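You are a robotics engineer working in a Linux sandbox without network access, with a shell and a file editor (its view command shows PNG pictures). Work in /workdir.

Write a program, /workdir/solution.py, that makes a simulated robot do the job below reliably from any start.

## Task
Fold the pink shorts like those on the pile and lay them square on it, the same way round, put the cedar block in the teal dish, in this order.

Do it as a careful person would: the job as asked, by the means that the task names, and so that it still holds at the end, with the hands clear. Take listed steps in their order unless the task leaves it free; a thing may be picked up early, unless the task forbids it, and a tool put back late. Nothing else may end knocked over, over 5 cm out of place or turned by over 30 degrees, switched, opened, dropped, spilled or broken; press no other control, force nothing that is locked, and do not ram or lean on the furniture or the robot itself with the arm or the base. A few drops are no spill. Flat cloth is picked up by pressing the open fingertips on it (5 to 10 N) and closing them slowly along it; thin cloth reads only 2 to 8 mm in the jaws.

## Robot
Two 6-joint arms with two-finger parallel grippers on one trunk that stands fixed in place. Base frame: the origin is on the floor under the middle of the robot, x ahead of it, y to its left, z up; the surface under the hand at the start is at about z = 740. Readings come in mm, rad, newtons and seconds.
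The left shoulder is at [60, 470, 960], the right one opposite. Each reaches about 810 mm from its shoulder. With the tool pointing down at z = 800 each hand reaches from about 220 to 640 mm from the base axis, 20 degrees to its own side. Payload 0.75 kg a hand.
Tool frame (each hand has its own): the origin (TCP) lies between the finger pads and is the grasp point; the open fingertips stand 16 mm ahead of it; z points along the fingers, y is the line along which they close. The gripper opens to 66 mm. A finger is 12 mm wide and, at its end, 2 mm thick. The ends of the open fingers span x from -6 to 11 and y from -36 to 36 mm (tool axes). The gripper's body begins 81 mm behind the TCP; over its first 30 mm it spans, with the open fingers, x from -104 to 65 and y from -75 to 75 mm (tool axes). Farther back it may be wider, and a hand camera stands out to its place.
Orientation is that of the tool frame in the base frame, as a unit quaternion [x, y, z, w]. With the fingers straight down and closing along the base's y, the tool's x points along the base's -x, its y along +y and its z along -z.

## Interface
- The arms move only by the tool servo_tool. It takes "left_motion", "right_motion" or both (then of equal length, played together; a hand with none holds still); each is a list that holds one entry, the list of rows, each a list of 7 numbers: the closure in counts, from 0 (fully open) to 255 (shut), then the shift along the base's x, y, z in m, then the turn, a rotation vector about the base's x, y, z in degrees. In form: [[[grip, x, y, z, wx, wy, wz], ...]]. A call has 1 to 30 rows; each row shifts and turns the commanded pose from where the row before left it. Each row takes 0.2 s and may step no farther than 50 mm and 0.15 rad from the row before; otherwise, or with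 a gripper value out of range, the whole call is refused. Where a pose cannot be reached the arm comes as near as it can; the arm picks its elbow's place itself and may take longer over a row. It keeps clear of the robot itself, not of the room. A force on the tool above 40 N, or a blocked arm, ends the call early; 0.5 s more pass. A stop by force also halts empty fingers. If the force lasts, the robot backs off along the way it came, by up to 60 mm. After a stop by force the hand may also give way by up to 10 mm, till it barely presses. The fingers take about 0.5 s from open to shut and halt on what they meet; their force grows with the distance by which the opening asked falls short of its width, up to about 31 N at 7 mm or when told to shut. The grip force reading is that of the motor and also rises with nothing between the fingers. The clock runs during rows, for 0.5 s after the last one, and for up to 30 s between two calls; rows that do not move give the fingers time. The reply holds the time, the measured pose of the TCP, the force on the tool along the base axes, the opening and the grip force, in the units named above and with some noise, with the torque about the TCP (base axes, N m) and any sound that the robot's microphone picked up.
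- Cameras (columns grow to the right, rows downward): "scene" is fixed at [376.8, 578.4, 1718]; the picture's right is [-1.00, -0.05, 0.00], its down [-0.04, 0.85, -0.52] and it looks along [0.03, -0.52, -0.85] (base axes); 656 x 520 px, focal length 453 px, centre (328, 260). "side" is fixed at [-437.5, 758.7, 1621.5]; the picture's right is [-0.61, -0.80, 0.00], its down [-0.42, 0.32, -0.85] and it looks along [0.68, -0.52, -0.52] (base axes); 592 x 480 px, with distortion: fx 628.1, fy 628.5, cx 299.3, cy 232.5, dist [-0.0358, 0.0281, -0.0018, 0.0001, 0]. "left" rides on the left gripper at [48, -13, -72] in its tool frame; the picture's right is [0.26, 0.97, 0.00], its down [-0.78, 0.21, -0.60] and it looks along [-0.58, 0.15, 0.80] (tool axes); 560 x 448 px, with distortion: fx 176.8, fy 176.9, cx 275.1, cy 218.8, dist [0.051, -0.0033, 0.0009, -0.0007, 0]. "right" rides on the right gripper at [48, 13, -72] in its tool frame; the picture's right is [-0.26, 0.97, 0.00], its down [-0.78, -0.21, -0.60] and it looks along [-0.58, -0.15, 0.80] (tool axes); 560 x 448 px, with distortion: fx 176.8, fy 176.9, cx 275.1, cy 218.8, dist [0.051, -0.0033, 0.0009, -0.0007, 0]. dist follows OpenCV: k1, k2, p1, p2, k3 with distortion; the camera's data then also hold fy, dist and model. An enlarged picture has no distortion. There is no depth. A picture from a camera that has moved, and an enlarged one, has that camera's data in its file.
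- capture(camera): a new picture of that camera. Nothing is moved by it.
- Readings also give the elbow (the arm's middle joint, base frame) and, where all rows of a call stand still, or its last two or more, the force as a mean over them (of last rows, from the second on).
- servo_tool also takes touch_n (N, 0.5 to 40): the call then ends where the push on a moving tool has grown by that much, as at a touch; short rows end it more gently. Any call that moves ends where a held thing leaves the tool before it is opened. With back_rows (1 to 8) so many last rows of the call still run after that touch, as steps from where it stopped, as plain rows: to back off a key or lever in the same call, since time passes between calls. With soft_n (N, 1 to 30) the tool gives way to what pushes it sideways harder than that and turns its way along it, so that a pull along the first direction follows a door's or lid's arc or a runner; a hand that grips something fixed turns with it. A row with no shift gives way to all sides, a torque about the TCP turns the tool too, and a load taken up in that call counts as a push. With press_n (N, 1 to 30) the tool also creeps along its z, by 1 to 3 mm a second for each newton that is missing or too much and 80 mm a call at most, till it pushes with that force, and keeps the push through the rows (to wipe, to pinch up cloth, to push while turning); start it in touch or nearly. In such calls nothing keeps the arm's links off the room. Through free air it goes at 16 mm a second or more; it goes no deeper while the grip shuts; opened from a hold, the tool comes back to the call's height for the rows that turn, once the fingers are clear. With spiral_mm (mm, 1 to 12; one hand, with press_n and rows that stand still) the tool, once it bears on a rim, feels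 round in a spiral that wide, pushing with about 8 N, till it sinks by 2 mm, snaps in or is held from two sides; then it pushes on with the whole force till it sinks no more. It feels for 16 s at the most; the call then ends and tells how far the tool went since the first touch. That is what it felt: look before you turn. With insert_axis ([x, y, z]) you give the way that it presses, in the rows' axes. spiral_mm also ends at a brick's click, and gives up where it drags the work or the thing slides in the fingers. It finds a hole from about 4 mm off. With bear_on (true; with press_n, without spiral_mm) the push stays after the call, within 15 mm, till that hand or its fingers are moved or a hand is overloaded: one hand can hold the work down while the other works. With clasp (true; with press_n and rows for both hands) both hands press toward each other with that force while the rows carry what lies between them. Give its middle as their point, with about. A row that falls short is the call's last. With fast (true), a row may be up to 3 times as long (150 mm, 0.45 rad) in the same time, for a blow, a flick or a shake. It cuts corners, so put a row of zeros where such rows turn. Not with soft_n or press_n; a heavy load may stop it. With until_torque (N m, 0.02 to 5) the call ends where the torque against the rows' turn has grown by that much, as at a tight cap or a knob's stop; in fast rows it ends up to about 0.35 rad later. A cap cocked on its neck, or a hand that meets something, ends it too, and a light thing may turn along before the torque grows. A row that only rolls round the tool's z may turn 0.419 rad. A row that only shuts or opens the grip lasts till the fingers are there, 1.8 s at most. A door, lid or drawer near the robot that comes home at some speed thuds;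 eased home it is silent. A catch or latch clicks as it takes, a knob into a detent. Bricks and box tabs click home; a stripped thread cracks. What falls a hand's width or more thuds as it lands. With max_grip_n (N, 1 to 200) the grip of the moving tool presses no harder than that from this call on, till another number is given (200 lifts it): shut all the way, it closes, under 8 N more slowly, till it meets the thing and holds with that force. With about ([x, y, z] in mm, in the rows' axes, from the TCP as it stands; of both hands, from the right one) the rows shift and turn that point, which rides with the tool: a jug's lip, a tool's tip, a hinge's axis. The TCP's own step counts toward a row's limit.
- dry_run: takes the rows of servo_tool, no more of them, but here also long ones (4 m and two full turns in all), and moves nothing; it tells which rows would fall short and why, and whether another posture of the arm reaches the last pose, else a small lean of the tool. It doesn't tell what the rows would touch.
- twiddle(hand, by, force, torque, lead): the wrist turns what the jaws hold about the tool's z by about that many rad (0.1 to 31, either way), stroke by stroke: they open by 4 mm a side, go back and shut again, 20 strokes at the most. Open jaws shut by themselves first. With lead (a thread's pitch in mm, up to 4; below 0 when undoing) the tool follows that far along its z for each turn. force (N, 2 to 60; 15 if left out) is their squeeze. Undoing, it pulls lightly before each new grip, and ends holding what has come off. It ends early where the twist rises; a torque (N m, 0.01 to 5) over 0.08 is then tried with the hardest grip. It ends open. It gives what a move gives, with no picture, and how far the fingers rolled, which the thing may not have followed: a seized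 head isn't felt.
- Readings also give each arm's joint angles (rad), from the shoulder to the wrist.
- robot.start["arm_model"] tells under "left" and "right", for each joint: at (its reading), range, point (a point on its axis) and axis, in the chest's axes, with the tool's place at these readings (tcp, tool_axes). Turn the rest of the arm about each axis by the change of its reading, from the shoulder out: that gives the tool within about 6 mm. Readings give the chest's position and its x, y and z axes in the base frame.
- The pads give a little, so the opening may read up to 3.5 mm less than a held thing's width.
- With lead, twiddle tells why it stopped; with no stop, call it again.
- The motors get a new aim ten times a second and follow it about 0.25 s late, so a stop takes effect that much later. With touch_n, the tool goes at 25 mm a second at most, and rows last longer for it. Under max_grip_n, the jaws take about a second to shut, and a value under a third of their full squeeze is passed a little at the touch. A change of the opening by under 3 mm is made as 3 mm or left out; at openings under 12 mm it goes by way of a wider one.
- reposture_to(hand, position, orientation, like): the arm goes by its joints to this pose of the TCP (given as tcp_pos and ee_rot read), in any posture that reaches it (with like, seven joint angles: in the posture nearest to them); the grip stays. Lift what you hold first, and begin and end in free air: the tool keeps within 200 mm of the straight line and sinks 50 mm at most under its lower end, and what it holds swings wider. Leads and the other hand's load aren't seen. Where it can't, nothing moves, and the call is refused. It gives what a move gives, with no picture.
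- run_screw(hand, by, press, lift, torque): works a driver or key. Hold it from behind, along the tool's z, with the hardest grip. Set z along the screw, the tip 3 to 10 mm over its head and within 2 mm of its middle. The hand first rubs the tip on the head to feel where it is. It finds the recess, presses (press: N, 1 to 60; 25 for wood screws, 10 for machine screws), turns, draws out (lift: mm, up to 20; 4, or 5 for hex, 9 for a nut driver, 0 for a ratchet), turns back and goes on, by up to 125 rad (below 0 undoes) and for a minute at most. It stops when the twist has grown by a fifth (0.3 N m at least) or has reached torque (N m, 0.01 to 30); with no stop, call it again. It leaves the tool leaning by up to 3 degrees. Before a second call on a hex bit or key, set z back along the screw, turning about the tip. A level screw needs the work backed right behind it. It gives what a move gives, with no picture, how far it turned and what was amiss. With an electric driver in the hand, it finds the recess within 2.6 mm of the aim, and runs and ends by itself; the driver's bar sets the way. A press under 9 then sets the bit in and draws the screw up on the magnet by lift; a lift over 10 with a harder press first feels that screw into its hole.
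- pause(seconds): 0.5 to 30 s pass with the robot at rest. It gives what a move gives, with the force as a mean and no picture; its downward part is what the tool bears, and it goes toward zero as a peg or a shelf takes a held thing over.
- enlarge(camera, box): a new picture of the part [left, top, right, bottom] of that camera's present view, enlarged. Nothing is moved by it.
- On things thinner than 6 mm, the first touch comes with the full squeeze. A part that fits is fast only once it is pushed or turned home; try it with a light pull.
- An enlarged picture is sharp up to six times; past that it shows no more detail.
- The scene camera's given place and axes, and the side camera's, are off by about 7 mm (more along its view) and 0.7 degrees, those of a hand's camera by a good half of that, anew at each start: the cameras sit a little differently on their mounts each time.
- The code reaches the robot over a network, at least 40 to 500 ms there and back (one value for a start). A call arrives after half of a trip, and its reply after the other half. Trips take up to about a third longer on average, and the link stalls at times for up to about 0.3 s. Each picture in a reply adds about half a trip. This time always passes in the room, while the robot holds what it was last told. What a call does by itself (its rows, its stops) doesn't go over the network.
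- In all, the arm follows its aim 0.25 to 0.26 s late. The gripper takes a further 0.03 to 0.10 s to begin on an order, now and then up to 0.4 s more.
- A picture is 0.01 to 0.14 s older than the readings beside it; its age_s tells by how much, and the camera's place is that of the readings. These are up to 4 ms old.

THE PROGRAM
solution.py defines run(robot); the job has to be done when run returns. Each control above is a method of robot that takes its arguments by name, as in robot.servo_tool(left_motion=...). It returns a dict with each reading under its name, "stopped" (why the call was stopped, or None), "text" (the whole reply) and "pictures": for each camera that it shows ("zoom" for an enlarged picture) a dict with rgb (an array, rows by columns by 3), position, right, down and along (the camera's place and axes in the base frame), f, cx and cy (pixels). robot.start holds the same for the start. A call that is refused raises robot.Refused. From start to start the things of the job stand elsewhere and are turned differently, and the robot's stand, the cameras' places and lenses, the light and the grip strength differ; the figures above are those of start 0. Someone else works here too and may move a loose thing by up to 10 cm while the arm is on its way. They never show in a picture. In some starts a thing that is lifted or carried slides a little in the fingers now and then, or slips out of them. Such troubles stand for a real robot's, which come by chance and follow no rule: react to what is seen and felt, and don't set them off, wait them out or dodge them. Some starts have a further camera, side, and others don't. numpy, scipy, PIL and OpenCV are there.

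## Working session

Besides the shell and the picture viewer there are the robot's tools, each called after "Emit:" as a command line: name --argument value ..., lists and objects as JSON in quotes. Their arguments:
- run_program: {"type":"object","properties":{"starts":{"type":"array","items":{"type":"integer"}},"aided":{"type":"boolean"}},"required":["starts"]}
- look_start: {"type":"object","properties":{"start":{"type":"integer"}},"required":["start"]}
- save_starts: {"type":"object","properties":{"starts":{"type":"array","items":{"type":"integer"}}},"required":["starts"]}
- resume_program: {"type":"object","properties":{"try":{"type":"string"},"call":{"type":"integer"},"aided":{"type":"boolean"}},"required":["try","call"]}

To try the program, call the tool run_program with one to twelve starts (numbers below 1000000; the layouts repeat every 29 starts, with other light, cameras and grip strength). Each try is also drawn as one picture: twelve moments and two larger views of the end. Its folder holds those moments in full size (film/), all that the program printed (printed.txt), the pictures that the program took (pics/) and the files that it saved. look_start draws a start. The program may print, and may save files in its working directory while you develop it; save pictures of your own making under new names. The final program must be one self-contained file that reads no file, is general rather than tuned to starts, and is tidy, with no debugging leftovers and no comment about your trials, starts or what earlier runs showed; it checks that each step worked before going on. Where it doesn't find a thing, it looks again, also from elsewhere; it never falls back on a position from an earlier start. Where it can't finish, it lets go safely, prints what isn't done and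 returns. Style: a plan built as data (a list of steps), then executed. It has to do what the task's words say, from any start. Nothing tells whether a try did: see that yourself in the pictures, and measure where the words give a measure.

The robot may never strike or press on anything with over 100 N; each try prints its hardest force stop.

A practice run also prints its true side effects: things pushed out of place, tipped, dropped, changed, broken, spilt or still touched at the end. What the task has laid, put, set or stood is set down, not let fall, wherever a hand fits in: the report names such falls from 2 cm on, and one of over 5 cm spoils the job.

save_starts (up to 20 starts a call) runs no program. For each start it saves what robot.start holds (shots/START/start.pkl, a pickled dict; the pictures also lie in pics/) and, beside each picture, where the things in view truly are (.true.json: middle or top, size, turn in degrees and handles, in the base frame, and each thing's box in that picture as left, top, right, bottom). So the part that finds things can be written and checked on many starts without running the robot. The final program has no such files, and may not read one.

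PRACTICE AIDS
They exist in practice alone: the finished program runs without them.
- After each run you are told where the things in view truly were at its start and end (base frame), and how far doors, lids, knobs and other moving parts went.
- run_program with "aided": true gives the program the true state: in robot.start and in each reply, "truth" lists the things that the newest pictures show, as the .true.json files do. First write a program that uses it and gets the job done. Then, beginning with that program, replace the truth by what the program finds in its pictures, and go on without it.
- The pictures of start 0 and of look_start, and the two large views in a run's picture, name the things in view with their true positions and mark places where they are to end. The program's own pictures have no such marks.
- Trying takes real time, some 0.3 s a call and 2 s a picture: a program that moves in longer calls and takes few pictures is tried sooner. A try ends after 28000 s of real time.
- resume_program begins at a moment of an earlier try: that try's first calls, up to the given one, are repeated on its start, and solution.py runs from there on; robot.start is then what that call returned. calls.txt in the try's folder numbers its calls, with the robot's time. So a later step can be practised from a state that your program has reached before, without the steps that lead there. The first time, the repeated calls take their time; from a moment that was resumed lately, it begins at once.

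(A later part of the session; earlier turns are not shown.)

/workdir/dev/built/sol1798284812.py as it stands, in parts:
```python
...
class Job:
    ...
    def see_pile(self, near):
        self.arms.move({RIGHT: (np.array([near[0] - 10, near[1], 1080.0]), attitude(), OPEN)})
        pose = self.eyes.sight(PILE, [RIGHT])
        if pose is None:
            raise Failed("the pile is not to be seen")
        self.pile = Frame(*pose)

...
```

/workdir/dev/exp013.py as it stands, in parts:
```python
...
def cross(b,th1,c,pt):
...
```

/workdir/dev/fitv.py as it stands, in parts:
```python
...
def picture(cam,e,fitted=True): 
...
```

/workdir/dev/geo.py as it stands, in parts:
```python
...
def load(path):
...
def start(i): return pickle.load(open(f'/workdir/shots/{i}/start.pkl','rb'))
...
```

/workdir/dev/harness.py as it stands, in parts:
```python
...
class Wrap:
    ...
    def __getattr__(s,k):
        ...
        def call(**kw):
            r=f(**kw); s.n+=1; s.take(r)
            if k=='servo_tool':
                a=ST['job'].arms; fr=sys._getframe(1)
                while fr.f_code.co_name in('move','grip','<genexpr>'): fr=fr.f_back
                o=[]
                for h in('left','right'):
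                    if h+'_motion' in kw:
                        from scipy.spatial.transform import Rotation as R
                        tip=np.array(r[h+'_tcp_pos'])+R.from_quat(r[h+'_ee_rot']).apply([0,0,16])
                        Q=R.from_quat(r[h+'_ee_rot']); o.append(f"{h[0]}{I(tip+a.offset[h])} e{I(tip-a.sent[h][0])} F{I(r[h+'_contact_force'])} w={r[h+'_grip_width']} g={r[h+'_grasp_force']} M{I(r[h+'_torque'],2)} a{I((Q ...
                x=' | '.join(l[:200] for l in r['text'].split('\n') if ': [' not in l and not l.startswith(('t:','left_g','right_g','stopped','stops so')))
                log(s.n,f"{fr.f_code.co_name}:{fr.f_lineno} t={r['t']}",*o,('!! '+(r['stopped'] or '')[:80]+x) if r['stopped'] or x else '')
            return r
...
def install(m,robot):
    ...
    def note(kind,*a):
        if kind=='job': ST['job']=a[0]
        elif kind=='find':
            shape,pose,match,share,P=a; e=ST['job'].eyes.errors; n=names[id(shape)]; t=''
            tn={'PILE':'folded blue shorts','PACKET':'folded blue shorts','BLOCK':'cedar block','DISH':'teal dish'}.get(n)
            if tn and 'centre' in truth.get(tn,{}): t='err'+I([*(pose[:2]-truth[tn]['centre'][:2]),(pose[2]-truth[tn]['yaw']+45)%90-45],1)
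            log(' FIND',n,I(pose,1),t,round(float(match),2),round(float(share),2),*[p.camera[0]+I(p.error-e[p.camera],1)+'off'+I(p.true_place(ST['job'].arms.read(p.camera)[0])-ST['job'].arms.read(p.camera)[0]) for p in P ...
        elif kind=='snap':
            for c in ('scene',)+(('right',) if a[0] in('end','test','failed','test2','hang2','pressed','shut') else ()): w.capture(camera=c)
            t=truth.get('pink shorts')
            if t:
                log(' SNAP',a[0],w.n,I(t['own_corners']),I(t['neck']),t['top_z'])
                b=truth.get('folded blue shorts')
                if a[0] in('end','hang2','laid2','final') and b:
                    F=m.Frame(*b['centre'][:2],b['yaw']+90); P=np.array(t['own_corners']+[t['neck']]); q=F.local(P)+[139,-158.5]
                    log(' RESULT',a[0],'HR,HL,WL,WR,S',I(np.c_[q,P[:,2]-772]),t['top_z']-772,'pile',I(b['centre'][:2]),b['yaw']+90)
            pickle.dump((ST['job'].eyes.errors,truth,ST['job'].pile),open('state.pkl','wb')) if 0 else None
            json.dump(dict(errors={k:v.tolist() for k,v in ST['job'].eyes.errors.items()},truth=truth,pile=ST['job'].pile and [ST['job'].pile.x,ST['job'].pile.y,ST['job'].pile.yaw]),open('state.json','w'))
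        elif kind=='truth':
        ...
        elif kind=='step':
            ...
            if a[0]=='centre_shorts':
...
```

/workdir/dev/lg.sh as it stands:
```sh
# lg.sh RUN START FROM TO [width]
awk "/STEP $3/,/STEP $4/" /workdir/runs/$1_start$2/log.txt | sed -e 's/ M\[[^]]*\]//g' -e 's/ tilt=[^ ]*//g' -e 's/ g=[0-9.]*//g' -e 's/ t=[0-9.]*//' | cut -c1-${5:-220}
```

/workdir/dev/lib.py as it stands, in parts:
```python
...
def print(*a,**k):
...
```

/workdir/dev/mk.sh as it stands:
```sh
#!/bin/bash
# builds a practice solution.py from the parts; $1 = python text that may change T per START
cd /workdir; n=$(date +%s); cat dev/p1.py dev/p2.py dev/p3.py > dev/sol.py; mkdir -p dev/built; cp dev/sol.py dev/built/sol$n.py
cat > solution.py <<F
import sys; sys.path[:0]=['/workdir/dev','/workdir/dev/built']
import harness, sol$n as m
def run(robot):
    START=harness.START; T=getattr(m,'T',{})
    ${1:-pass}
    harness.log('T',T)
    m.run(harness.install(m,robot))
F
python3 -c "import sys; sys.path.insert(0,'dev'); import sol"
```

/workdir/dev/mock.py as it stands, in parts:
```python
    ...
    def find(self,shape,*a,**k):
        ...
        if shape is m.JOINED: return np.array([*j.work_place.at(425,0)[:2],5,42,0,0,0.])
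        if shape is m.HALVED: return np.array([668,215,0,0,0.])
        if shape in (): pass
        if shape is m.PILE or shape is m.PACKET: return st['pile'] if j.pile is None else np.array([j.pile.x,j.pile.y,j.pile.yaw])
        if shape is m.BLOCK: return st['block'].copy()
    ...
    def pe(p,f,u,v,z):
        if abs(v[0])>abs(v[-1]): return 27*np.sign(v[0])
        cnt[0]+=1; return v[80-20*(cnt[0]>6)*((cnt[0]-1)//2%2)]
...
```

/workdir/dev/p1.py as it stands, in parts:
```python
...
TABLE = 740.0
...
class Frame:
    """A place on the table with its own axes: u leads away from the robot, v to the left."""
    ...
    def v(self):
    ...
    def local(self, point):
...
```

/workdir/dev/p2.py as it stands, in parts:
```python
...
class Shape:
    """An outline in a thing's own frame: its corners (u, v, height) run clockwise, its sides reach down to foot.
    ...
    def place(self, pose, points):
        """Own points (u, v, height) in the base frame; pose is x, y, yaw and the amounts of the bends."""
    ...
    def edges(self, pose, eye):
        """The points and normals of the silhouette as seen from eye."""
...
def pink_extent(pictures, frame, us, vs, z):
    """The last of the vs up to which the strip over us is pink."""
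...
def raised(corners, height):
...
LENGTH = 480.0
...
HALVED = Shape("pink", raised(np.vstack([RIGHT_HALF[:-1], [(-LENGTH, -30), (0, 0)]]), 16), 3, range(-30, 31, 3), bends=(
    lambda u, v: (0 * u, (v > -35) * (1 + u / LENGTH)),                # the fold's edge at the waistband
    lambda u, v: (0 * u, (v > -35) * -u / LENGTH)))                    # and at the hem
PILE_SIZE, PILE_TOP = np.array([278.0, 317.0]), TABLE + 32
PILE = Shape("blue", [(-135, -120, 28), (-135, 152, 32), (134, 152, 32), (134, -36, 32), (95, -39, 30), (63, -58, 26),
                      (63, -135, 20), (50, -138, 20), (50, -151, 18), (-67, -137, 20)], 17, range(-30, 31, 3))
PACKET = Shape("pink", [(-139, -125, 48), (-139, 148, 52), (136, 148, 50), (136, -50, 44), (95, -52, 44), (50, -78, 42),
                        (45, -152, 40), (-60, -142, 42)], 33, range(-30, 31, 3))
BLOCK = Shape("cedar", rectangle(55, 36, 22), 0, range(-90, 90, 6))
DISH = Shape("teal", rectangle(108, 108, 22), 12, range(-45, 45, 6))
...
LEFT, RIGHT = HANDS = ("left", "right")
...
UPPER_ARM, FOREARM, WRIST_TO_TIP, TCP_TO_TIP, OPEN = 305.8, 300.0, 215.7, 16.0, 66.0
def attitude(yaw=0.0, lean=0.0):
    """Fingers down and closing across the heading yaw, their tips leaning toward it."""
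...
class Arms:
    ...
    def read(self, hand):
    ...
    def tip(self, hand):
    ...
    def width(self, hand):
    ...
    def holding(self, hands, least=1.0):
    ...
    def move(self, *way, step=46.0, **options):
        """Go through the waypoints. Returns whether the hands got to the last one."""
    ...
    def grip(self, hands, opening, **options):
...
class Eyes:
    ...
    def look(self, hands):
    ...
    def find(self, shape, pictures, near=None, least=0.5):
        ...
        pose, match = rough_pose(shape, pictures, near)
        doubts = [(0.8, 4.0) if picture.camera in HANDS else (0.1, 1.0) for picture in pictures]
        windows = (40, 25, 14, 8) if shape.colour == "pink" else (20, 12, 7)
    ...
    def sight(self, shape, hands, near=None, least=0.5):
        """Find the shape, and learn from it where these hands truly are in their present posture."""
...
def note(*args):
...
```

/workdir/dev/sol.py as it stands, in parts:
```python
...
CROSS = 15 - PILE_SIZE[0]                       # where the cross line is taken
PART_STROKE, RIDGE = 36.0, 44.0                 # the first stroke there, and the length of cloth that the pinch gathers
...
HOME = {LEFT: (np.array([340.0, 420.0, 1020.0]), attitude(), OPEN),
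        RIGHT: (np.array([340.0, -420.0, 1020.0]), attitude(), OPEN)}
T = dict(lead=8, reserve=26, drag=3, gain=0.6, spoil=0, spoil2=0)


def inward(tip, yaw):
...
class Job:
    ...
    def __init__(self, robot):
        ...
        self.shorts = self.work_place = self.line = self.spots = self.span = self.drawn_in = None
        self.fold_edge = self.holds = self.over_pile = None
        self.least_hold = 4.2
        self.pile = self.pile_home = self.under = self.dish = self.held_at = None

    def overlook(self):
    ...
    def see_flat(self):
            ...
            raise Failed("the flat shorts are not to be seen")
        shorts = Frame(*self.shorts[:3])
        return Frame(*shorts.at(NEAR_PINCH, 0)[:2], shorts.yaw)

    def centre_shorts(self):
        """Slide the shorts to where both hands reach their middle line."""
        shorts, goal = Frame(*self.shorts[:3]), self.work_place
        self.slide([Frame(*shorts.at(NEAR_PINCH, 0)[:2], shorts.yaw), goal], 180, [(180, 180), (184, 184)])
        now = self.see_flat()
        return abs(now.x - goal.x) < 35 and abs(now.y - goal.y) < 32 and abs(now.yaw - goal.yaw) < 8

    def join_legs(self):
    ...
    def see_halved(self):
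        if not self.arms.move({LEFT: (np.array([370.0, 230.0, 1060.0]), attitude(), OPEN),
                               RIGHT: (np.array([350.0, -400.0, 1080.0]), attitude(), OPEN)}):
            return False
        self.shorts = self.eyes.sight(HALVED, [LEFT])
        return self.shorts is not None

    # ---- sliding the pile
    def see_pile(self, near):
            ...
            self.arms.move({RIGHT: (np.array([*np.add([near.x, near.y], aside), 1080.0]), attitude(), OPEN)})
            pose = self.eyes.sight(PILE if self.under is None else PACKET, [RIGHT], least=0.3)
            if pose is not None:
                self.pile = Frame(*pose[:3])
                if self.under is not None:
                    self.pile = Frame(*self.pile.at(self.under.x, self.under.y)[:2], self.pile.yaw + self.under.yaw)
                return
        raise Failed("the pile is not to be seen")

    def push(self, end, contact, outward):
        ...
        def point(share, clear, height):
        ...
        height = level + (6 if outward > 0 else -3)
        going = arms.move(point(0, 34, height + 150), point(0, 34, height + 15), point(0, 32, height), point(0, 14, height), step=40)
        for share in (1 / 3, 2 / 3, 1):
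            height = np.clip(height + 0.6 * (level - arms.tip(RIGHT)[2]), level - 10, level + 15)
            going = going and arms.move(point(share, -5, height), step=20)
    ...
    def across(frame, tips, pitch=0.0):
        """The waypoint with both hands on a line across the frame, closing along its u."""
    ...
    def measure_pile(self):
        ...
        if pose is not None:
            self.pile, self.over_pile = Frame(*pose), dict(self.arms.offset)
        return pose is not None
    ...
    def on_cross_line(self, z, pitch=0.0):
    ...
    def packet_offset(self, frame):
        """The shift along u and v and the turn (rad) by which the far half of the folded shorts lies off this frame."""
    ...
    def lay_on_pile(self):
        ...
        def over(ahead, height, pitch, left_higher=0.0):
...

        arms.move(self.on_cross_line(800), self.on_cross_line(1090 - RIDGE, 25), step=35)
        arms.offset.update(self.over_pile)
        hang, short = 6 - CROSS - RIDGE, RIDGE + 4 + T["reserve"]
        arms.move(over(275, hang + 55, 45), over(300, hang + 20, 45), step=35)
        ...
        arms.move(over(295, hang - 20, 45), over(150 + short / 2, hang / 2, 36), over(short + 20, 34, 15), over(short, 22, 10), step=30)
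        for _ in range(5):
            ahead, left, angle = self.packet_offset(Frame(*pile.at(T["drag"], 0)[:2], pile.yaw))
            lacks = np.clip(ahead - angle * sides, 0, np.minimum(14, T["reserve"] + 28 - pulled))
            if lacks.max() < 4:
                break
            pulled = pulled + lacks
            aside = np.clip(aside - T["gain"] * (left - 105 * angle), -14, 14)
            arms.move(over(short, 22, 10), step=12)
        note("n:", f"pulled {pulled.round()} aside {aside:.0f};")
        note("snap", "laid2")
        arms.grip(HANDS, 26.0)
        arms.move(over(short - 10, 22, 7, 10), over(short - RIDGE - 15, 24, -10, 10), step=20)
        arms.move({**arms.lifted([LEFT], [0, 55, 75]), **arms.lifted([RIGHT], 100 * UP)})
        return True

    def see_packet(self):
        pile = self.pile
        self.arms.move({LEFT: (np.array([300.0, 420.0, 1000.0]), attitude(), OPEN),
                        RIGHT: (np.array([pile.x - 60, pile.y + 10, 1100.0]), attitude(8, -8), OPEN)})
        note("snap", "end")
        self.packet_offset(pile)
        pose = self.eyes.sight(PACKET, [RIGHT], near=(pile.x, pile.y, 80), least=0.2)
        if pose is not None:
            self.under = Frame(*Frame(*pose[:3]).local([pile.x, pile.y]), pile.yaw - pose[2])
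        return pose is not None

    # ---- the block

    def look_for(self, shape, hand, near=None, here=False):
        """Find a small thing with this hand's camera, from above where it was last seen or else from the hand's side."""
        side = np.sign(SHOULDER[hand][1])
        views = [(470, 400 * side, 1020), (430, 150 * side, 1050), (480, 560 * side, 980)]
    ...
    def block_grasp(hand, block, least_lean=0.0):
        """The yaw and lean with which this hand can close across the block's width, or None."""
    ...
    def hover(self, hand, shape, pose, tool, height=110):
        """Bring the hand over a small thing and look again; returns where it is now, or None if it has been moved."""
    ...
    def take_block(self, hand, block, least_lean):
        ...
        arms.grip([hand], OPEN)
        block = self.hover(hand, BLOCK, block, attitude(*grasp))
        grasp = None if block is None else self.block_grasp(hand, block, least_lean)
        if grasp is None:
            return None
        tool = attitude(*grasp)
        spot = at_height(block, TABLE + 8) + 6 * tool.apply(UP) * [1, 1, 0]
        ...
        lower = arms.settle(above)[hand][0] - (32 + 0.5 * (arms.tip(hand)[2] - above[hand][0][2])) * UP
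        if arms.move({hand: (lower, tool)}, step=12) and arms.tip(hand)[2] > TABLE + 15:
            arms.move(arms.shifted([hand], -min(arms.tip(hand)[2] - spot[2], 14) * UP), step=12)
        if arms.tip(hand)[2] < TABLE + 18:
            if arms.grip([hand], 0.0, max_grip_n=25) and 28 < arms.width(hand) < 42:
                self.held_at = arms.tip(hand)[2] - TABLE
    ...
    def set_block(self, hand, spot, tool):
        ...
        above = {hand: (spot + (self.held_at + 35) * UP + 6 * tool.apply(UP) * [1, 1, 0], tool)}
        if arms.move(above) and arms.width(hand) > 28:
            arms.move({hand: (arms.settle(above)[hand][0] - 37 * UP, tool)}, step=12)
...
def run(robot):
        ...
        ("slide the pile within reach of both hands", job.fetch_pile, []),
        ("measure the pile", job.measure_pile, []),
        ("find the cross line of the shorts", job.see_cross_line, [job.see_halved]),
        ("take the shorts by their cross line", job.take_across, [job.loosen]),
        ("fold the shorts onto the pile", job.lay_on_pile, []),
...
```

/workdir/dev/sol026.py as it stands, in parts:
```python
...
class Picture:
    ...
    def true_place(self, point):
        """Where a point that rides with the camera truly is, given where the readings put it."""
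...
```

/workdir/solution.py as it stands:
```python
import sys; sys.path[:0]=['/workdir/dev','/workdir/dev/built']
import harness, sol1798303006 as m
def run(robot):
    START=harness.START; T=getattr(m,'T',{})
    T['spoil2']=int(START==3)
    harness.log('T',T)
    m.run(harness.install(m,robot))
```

```bash
cd /workdir; python3 - <<'E'
import pickle,glob,numpy as np
L=[];R=[];C=[];n=0
for f in glob.glob('shots/*/start.pkl'):
    s=pickle.load(open(f,'rb')); L.append(s['left_tcp_pos']); R.append(s['right_tcp_pos']); C.append(s['pictures']['scene']['position']); n+='side' in s['pictures']
L,R,C=map(np.array,(L,R,C)); print(len(L),n); print(L[np.argsort(-L[:,1])[:5]]); print(R[np.argsort(R[:,1])[:5]])
def occl(park):
    out=[]
    for c in C:
        x,y=np.mgrid[200:690:15,-380:230:15]; P=np.c_[x.ravel(),y.ravel(),np.full(x.size,750.)]; hid=np.zeros(len(P),bool)
        for sg in(1,-1):
            sh=np.array([60,470*sg,960.]); tip=np.array(park,float)*[1,sg,1]; w=tip+[0,0,216]; d=w-sh; sp=np.linalg.norm(d); drop=np.arccos(d[2]/sp)-np.arccos((305.8**2+sp**2-300**2)/(2*305.8*sp)); sw=np.arctan2(d[1],d[0])
            el=sh+305.8*np.array([np.sin(drop)*np.cos(sw),np.sin(drop)*np.sin(sw),np.cos(drop)])
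            for a,b,r in((sh-[0,0,150],el,45),(el,w,45),(w,tip+[0,0,80],80)):
                for t in np.linspace(0,1,12):
                    q=a+t*(b-a); D=P-c; D/=np.linalg.norm(D,axis=1)[:,None]; hid|=np.linalg.norm(np.cross(D,q-c),axis=1)<r
        out.append(hid.mean())
    return np.round([np.mean(out),np.percentile(out,90),np.max(out)],2)
for p in([340,420,1020],[250,610,930],[250,700,930],[330,600,880],[200,650,900],[300,560,860],[280,520,830]): print(p,occl(p))
E
```

```text
40 40
[[ 372.5  286.3 1032.2]
 [ 362.2  256.9 1028.3]
 [ 409.4  251.2  987.7]
 [ 418.2  239.4  979.4]
 [ 349.5  229.  1004.2]]
[[ 290.5 -749.1 1025. ]
 [ 297.1 -744.8 1036.5]
 [ 306.1 -736.6 1039. ]
 [ 317.1 -724.1  980.4]
 [ 321.9 -719.6  998.9]]
[340, 420, 1020] [0.19 0.48 0.66]
[250, 610, 930] [0.06 0.2  0.56]
[250, 700, 930] [0.03 0.11 0.32]
[330, 600, 880] [0.1  0.34 0.65]
[200, 650, 900] [0.02 0.04 0.35]
[300, 560, 860] [0.09 0.29 0.52]
[280, 520, 830] [0.08 0.24 0.39]
```

```bash
cd /workdir; python3 - <<'E'
import sys; sys.path.insert(0,'dev')
import numpy as np; from geo import load
def ray(s,c,px,py):
    d=load(f'runs/026_start{s}/pics/000_{c}.png'); h,w=d['rgb'].shape[:2]; x=(px/480*w-d['cx'])/d['f']; y=(py/384*h-d['cy'])/d['f']
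    return np.array(d['position']),np.array(d['along'])+x*np.array(d['right'])+y*np.array(d['down'])
def at(r,ax,v): return (r[0]+r[1]*(v-r[0][ax])/r[1][ax]).round()
t=at(ray(60,'scene',1308-960,124),2,740); print('60 table corner',t,'room corner',at(ray(60,'scene',1296-960,100),0,t[0]+15),'platform end',at(ray(60,'scene',1131-960,92),0,170))
t=at(ray(19,'scene',407,130),2,740); print('19 table corner',t,'room corner',at(ray(19,'scene',392,110),0,t[0]+15))
t=at(ray(76,'scene',198,464-384),2,740); print('76 table corner',t,'room corner',at(ray(76,'scene',130,440-384),0,t[0]+15))
t=at(ray(83,'side',1805-1440,879-768),2,740); print('83 table corner',t,'room corner',at(ray(83,'side',1782-1440,850-768),0,t[0]+15))
E
```

```text
60 table corner [838. 463. 740.] room corner [853. 750. 646.] platform end [170. 642. 776.]
19 table corner [907. 444. 740.] room corner [ 922. 1569.  104.]
76 table corner [849. 510. 740.] room corner [864. 931. 659.]
83 table corner [836. 466. 740.] room corner [ 851. 1181.  531.]
```

```bash
cd /workdir; python3 - <<'E'
p=open('dev/p2.py').read()
def rep(a,b):
    global p
    assert p.count(a)==1,(p.count(a),a); p=p.replace(a,b)
rep('''    lambda u, v: (0 * u, (v > -35) * -u / LENGTH)))                    # and at the hem
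''','''    lambda u, v: (0 * u, (v > -35) * -u / LENGTH),                     # and at the hem
    lambda u, v: ((u > -50) * (v / 200 + 0.5), 0 * u)))                # the waistband's slant
''')
i=p.index('PACKET = Shape'); j=p.index('BLOCK = Shape'); p=p[:i]+p[j:]
rep("doubts = [(0.8, 4.0) if picture.camera in HANDS","doubts = [(1.0, 4.0) if picture.camera in HANDS")
open('dev/p2.py','w').write(p)
p=open('dev/p3.py').read()
rep('''        RIGHT: (np.array([340.0, -420.0, 1020.0]), attitude(), OPEN)}
''','''        RIGHT: (np.array([340.0, -420.0, 1020.0]), attitude(), OPEN)}
OUT_OF_VIEW = {LEFT: (np.array([215.0, 600.0, 910.0]), attitude(), OPEN),
               RIGHT: (np.array([215.0, -680.0, 910.0]), attitude(), OPEN)}
''')
rep("T = dict(lead=8, reserve=26, drag=3, gain=0.6, spoil=0, spoil2=0)","T = dict(lead=18, reserve=26, drag=-1, gain=0.6, spoil=0, spoil2=0, phi=-3.0, inset=54, iron=20)")
rep("self.pile = self.pile_home = self.under = self.dish = self.held_at = None","self.pile = self.pile_home = self.dish = self.held_at = None\n        self.pile_shape = PILE")
rep('''        if not self.arms.move({LEFT: (np.array([370.0, 230.0, 1060.0]), attitude(), OPEN),
                               RIGHT: (np.array([350.0, -400.0, 1080.0]), attitude(), OPEN)}):
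            return False
        self.shorts = self.eyes.sight(HALVED, [LEFT])
        return self.shorts is not None
''','''        """Find the halved shorts: with the fixed cameras, as their raised edges mislead the near ones of the hands."""
        if not self.arms.move(HOME, OUT_OF_VIEW):
            return False
        self.shorts = self.eyes.sight(HALVED, [], least=0.4)
        self.arms.move(HOME)
        if self.shorts is None:
            self.overlook()
            self.shorts = self.eyes.sight(HALVED, HANDS)
        return self.shorts is not None
''')
rep('''            pose = self.eyes.sight(PILE if self.under is None else PACKET, [RIGHT], least=0.3)
            if pose is not None:
                self.pile = Frame(*pose[:3])
                if self.under is not None:
                    self.pile = Frame(*self.pile.at(self.under.x, self.under.y)[:2], self.pile.yaw + self.under.yaw)
                return
''','''            pose = self.eyes.sight(self.pile_shape, [RIGHT], least=0.4)
            if pose is not None:
                self.pile = Frame(*pose)
                return
''')
rep('''        going = arms.move(point(0, 34, height + 150), point(0, 34, height + 15), point(0, 32, height), point(0, 14, height), step=40)
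        for share in (1 / 3, 2 / 3, 1):
''','''        going = arms.move(point(0, 46, height + 150), point(0, 46, height + 15), point(0, 44, height), point(0, 20, height), step=40)
        for share in (1 / 3, 2 / 3, 1):
            going = going and arms.tip(RIGHT)[2] < level + 12
''')
rep('''        shorts = Frame(*self.shorts[:3])
        self.arms.move(self.across(shorts, [shorts.at(CROSS, 30, 900), shorts.at(CROSS, -230, 900)]))
        pose = self.eyes.sight(HALVED, HANDS)
        if pose is None:
            return False
        shorts = Frame(*pose[:3])
        self.fold_edge = shorts.local(HALVED.place(pose, [(0, 0, 0), (CROSS, -17, 0)]))[:, 1]
        self.line = Frame(*shorts.at(CROSS + 8.5, 0)[:2], shorts.yaw - 3.5)
        self.holds = np.array([self.fold_edge[1] - 42, -240.0])
''','''        if not self.see_halved():
            return False
        shorts = Frame(*self.shorts[:3])
        self.fold_edge = shorts.local(HALVED.place(self.shorts, [(0, 0, 0), (CROSS, -17, 0)]))[:, 1]
        self.line = Frame(*shorts.at(CROSS + 8.5, 0)[:2], shorts.yaw + T["phi"])
        self.holds = np.array([self.fold_edge[1] - T["inset"], -240.0])
''')
rep("self.pile, self.over_pile = Frame(*pose), dict(self.arms.offset)","self.pile = Frame(*pose)")
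rep("self.fold_edge = self.holds = self.over_pile = None","self.fold_edge = self.holds = None")
rep("        arms.offset.update(self.over_pile)\n","")
rep('''        for _ in range(5):
            ahead, left, angle = self.packet_offset(Frame(*pile.at(T["drag"], 0)[:2], pile.yaw))
            lacks = np.clip(ahead - angle * sides, 0, np.minimum(14, T["reserve"] + 28 - pulled))
            if lacks.max() < 4:
                break
''','''        for _ in range(7):
            ahead, left, angle = self.packet_offset(Frame(*pile.at(T["drag"], 0)[:2], pile.yaw))
            lacks = np.clip(np.minimum(ahead - angle * sides, T["reserve"] + 20 - drawn()), 0, 14)
            if lacks.max() < 4:
                break
''')
rep('''        arms.move(self.on_cross_line(800), self''','''        def drawn():
            return short - PILE_SIZE[0] / 2 - pile.local([arms.tip(hand) for hand in HANDS])[:, 0]

        arms.move(self.on_cross_line(800), self''')
rep('''        note("n:", f"pulled {pulled.round()} aside {aside:.0f};")
        note("snap", "laid2")
        arms.grip(HANDS, 26.0)
        arms.move(over(short - 10, 22, 7, 10), over(short - RIDGE - 15, 24, -10, 10), step=20)
''','''        note("n:", f"pulled {pulled.round()} {drawn().round()} aside {aside:.0f};")
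        note("snap", "laid2")
        pulled = drawn()
        arms.move(over(short, 22, 10))
        arms.grip(HANDS, 26.0)
        arms.move(over(short - 10, 22, 7, T["iron"]), over(short - RIDGE - 15, 24, -10, T["iron"]), step=20)
''')
i=p.index('    def see_packet'); j=p.index('    # ---- the block')
p=p[:i]+'''    def see_packet(self):
        """Trace the outline of the folded shorts: it tells how they lie, and from now on where the pile is."""
        pile = self.pile
        self.arms.move({LEFT: HOME[LEFT], RIGHT: (np.array([pile.x - 10, pile.y, 1080.0]), attitude(), OPEN)})
        note("snap", "end")
        pictures, top = self.eyes.look([RIGHT]), PILE_TOP + 14
        rays = [Frame(pile.x, pile.y, angle) for angle in range(360, 0, -6)]
        corners = pile.local([ray.at(0, pink_extent(pictures, ray, np.arange(-4, 5, 2), np.arange(70.0, 270.0), top)) for ray in rays])
        self.pile_shape = Shape("pink", raised(corners, top - TABLE), top - TABLE - 6, PILE.yaws)
        beyond = np.array([corners.max(0), -corners.min(0)]) - PILE_SIZE / 2
        note("n:", f"beyond {beyond.round().ravel()};")
        if beyond.max() > 15 or beyond.min() < -25:
            print(f"The folded shorts seem to lie up to {np.abs(beyond).max():.0f} mm off the pile's edges.")
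        return beyond.min() > -70

'''+p[j:]
rep('''        block = self.hover(hand, BLOCK, block, attitude(*grasp))
        grasp = None if block is None else self.block_grasp(hand, block, least_lean)
        if grasp is None:
            return None
''','''        before, block = block, self.hover(hand, BLOCK, block, attitude(*grasp))
        unchanged = block is not None and abs((block[2] - before[2] + 90) % 180 - 90) < 20
        grasp = self.block_grasp(hand, block, least_lean) if unchanged else None
        if grasp is None:
            return None
''')
rep('''        if arms.move({hand: (lower, tool)}, step=12) and arms.tip(hand)[2] > TABLE + 15:
''','''        if arms.move({hand: (lower, tool)}, step=12) and TABLE + 15 < arms.tip(hand)[2] < TABLE + 22:
''')
rep("and 28 < arms.width(hand) < 42:","and arms.holding([hand], 16):")
p=p.replace("arms.width(hand) > 28","arms.holding([hand], 16)")
rep('''        ("measure the pile", job.measure_pile, []),
        ("find the cross line of the shorts", job.see_cross_line, [job.see_halved]),
''','''        ("find the cross line of the shorts", job.see_cross_line, []),
        ("measure the pile", job.measure_pile, []),
''')
open('dev/p3.py','w').write(p)
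h=open('dev/harness.py').read()
h=h.replace("p.true_place(ST['job'].arms.read(p.camera)[0])-ST['job'].arms.read(p.camera)[0]","p.error[3:]").replace("n=names[id(shape)]","n=names.get(id(shape),'PACKET')").replace("(Q*a.skew[h])","(a.skew[h]*Q)")
open('dev/harness.py','w').write(h)
h=open('dev/mock.py').read()
h=h.replace("shape is m.PILE or shape is m.PACKET","shape is j.pile_shape or shape is m.PILE").replace("[668,215,0,0,0.]","[668,215,0,0,0,0.]").replace("        if abs(v[0])>abs(v[-1])","        if v[0]==70: return 150.\n        if abs(v[0])>abs(v[-1])")
open('dev/mock.py','w').write(h)
E
bash dev/mk.sh; python3 dev/mock.py 0 1 3 4 5 7; for s in 19 75 80; do bash dev/lg.sh 026 $s deliver_block XXX 150 | grep "FIND\|take_block\|set_block" | head -12| cut -c1-110; echo; done
```

```text
start 0 time 226
start 1 time 254
start 3 time 227
  reach take_middle 623 left -1 [635.0, 83.0, 728.0] [0.68, -0.14, -0.72]
  reach take_middle 623 left -1 [635.0, 83.0, 728.0] [0.68, -0.14, -0.72]
  reach take_middle 623 left -1 [635.0, 83.0, 728.0] [0.68, -0.14, -0.72]
  reach take_middle 623 left -1 [635.0, 83.0, 728.0] [0.68, -0.14, -0.72]
  drawn [ 651. -271.  -57.] [ 591. -291.  -57.]
start 4 time 244
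start 5 time 226
  reach take_middle 623 left -1 [635.0, 83.0, 728.0] [0.68, -0.14, -0.72]
  reach take_middle 623 left -1 [635.0, 83.0, 728.0] [0.68, -0.14, -0.72]
  reach take_middle 623 left -1 [635.0, 83.0, 728.0] [0.68, -0.14, -0.72]
  reach take_middle 623 left -1 [635.0, 83.0, 728.0] [0.68, -0.14, -0.72]
start 7 time 251
 FIND BLOCK [723.7,-433.6,9.2] err[2.7,-6.6,-1.8] 0.65 1.0 r[0.5,-0.6,0.1,-1.9,-1.4,-0.1]off[-2,-1,5]
167 take_block:947 r[467,-399,1021] e[-3,1,1] F[-10,-3,-3] w=65.5 a[0.5,0.4,0.3] 
 FIND BLOCK [724.5,-434.3,8.6] err[3.5,-7.3,-2.4] 0.73 1.0 r[0.6,-0.3,-0.1,-2.0,-3.2,-2.7]off[-7,-1,4]
172 take_block:955 r[722,-436,783] e[-5,-2,3] F[-4,-1,4] w=65.5 a[0.8,0.4,0.4] 
173 take_block:957 r[724,-434,745] e[-7,-1,-2] F[-20,-1,5] w=65.5 a[0.7,0.9,0.5] 
174 take_block:960 r[727,-433,746] e[-5,-1,-1] F[4,0,3] w=0.0 a[0.5,0.4,0.2] 
175 take_block:963 r[726,-433,745] e[-6,-1,-1] F[-18,-1,2] w=66.0 a[0.6,0.8,0.4] 
176 take_block:964 r[723,-433,812] e[-8,-1,-25] F[17,0,-6] w=66.0 a[0.6,2.7,0.3] 
 FIND BLOCK [783.4,-419.0,9.2] err[3.4,-7.0,-1.8] 0.72 1.0 r[0.6,-0.4,-0.0,-1.6,-2.1,0.4]off[-3,0,5]
 FIND BLOCK [784.0,-420.2,6.9] err[4.0,-8.2,-4.1] 0.73 1.0 r[0.4,0.1,0.1,1.0,-2.5,-3.1]off[-8,3,3]
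 FIND BLOCK [679.7,-428.3,9.6] err[2.7,-7.3,-2.4] 0.75 1.0 r[0.0,0.0,0.0,0.0,0.0,0.0]off[1,1,7]
197 take_block:947 r[517,-418,954] e[-3,1,-6] F[7,1,-2] w=66.0 a[0.7,1.7,-0.1] 

 FIND BLOCK [750.8,-400.3,-24.9] err[-2.2,5.7,-5.9] 0.69 0.97 r[0.7,0.1,-0.1,0.4,-2.1,-0.2]off[-1,-1,-7]
 FIND BLOCK [752.3,-402.5,-19.2] err[-0.7,3.5,-0.2] 0.71 1.0 r[0.3,0.5,0.2,4.5,-1.7,-3.0]off[2,4,-4]
 FIND BLOCK [647.1,-410.7,-18.4] err[-1.9,4.3,-0.4] 0.77 1.0 r[0.4,0.1,-0.0,0.5,-1.5,0.0]off[0,-2,-7]
170 take_block:947 r[518,-403,949] e[-2,-3,-11] F[6,0,-1] w=65.5 a[-1.0,1.5,-0.2] 
 FIND BLOCK [645.8,-411.3,-18.8] err[-3.2,3.7,-0.8] 0.76 1.0 r[0.3,0.2,0.0,1.3,-1.6,-1.8]off[1,-1,-5]
175 take_block:955 r[646,-411,782] e[-1,1,2] F[3,0,5] w=65.5 a[-0.8,0.2,0.2] 
176 take_block:957 r[646,-412,747] e[-3,1,0] F[-1,0,4] w=65.5 a[-0.8,0.3,-0.0] 
177 take_block:960 r[647,-412,747] e[-1,0,0] F[5,0,5] w=35.1 a[-0.8,-0.0,-0.1] 
180 set_block:970 r[406,-4,779] e[-4,-6,-4] F[-10,-12,2] w=35.1 a[-0.2,0.4,-0.3] 
181 set_block:971 r[412,2,750] e[-1,-4,5] F[-10,-13,12] w=35.1 a[0.4,-0.2,-0.3] 
182 set_block:972 r[412,3,750] e[-1,-4,5] F[1,2,0] w=53.9 a[0.4,-0.2,-0.3] 
183 set_block:974 r[407,-11,823] e[-6,-6,-21] F[2,1,-6] w=53.9 a[-1.3,1.3,0.0] 

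 FIND BLOCK [691.1,-275.4,-38.6] err[-10.9,-1.4,-0.6] 0.62 0.97 r[-0.8,-0.2,0.3,-0.6,2.5,0.0]off[-1,-2,3]
 FIND BLOCK [691.8,-275.7,-34.7] err[-10.2,-1.7,3.3] 0.71 1.0 r[-0.4,-0.3,-0.1,-2.0,3.6,-1.0]off[-2,-4,3]
 FIND BLOCK [599.8,-308.7,-37.2] err[-10.2,-2.7,0.8] 0.76 1.0 r[-0.2,-0.1,-0.0,-0.3,0.9,0.1]off[-3,-1,1]
170 take_block:947 r[517,-275,958] e[-3,0,-2] F[-12,-6,-3] w=65.8 a[-1.4,0.0,0.1] 
 FIND BLOCK [603.3,-307.6,-37.2] err[-6.7,-1.6,0.8] 0.71 1.0 r[-0.3,-0.7,-0.3,-6.0,1.8,0.7]off[-8,-5,1]
175 take_block:955 r[602,-310,781] e[-2,-1,1] F[3,1,4] w=65.8 a[-1.0,0.5,-0.3] 
176 take_block:957 r[602,-309,747] e[-4,-2,-1] F[-5,-2,3] w=65.8 a[-1.1,0.9,-0.2] 
177 take_block:960 r[602,-309,746] e[-4,-2,-2] F[-17,-7,4] w=35.0 a[-1.2,0.7,-0.4] 
180 set_block:970 r[403,-2,773] e[-7,-4,-8] F[-10,-13,2] w=35.0 a[-0.4,0.2,0.2] 
181 set_block:971 r[408,0,742] e[-7,-4,-2] F[-10,-13,6] w=35.0 a[-0.4,0.1,-0.0] 
182 set_block:972 r[409,1,741] e[-7,-4,-3] F[-7,-8,4] w=54.0 a[-0.4,0.0,0.1] 
183 set_block:974 r[410,-10,822] e[-5,-4,-20] F[1,0,-7] w=54.0 a[-1.3,1.1,0.2] 
```

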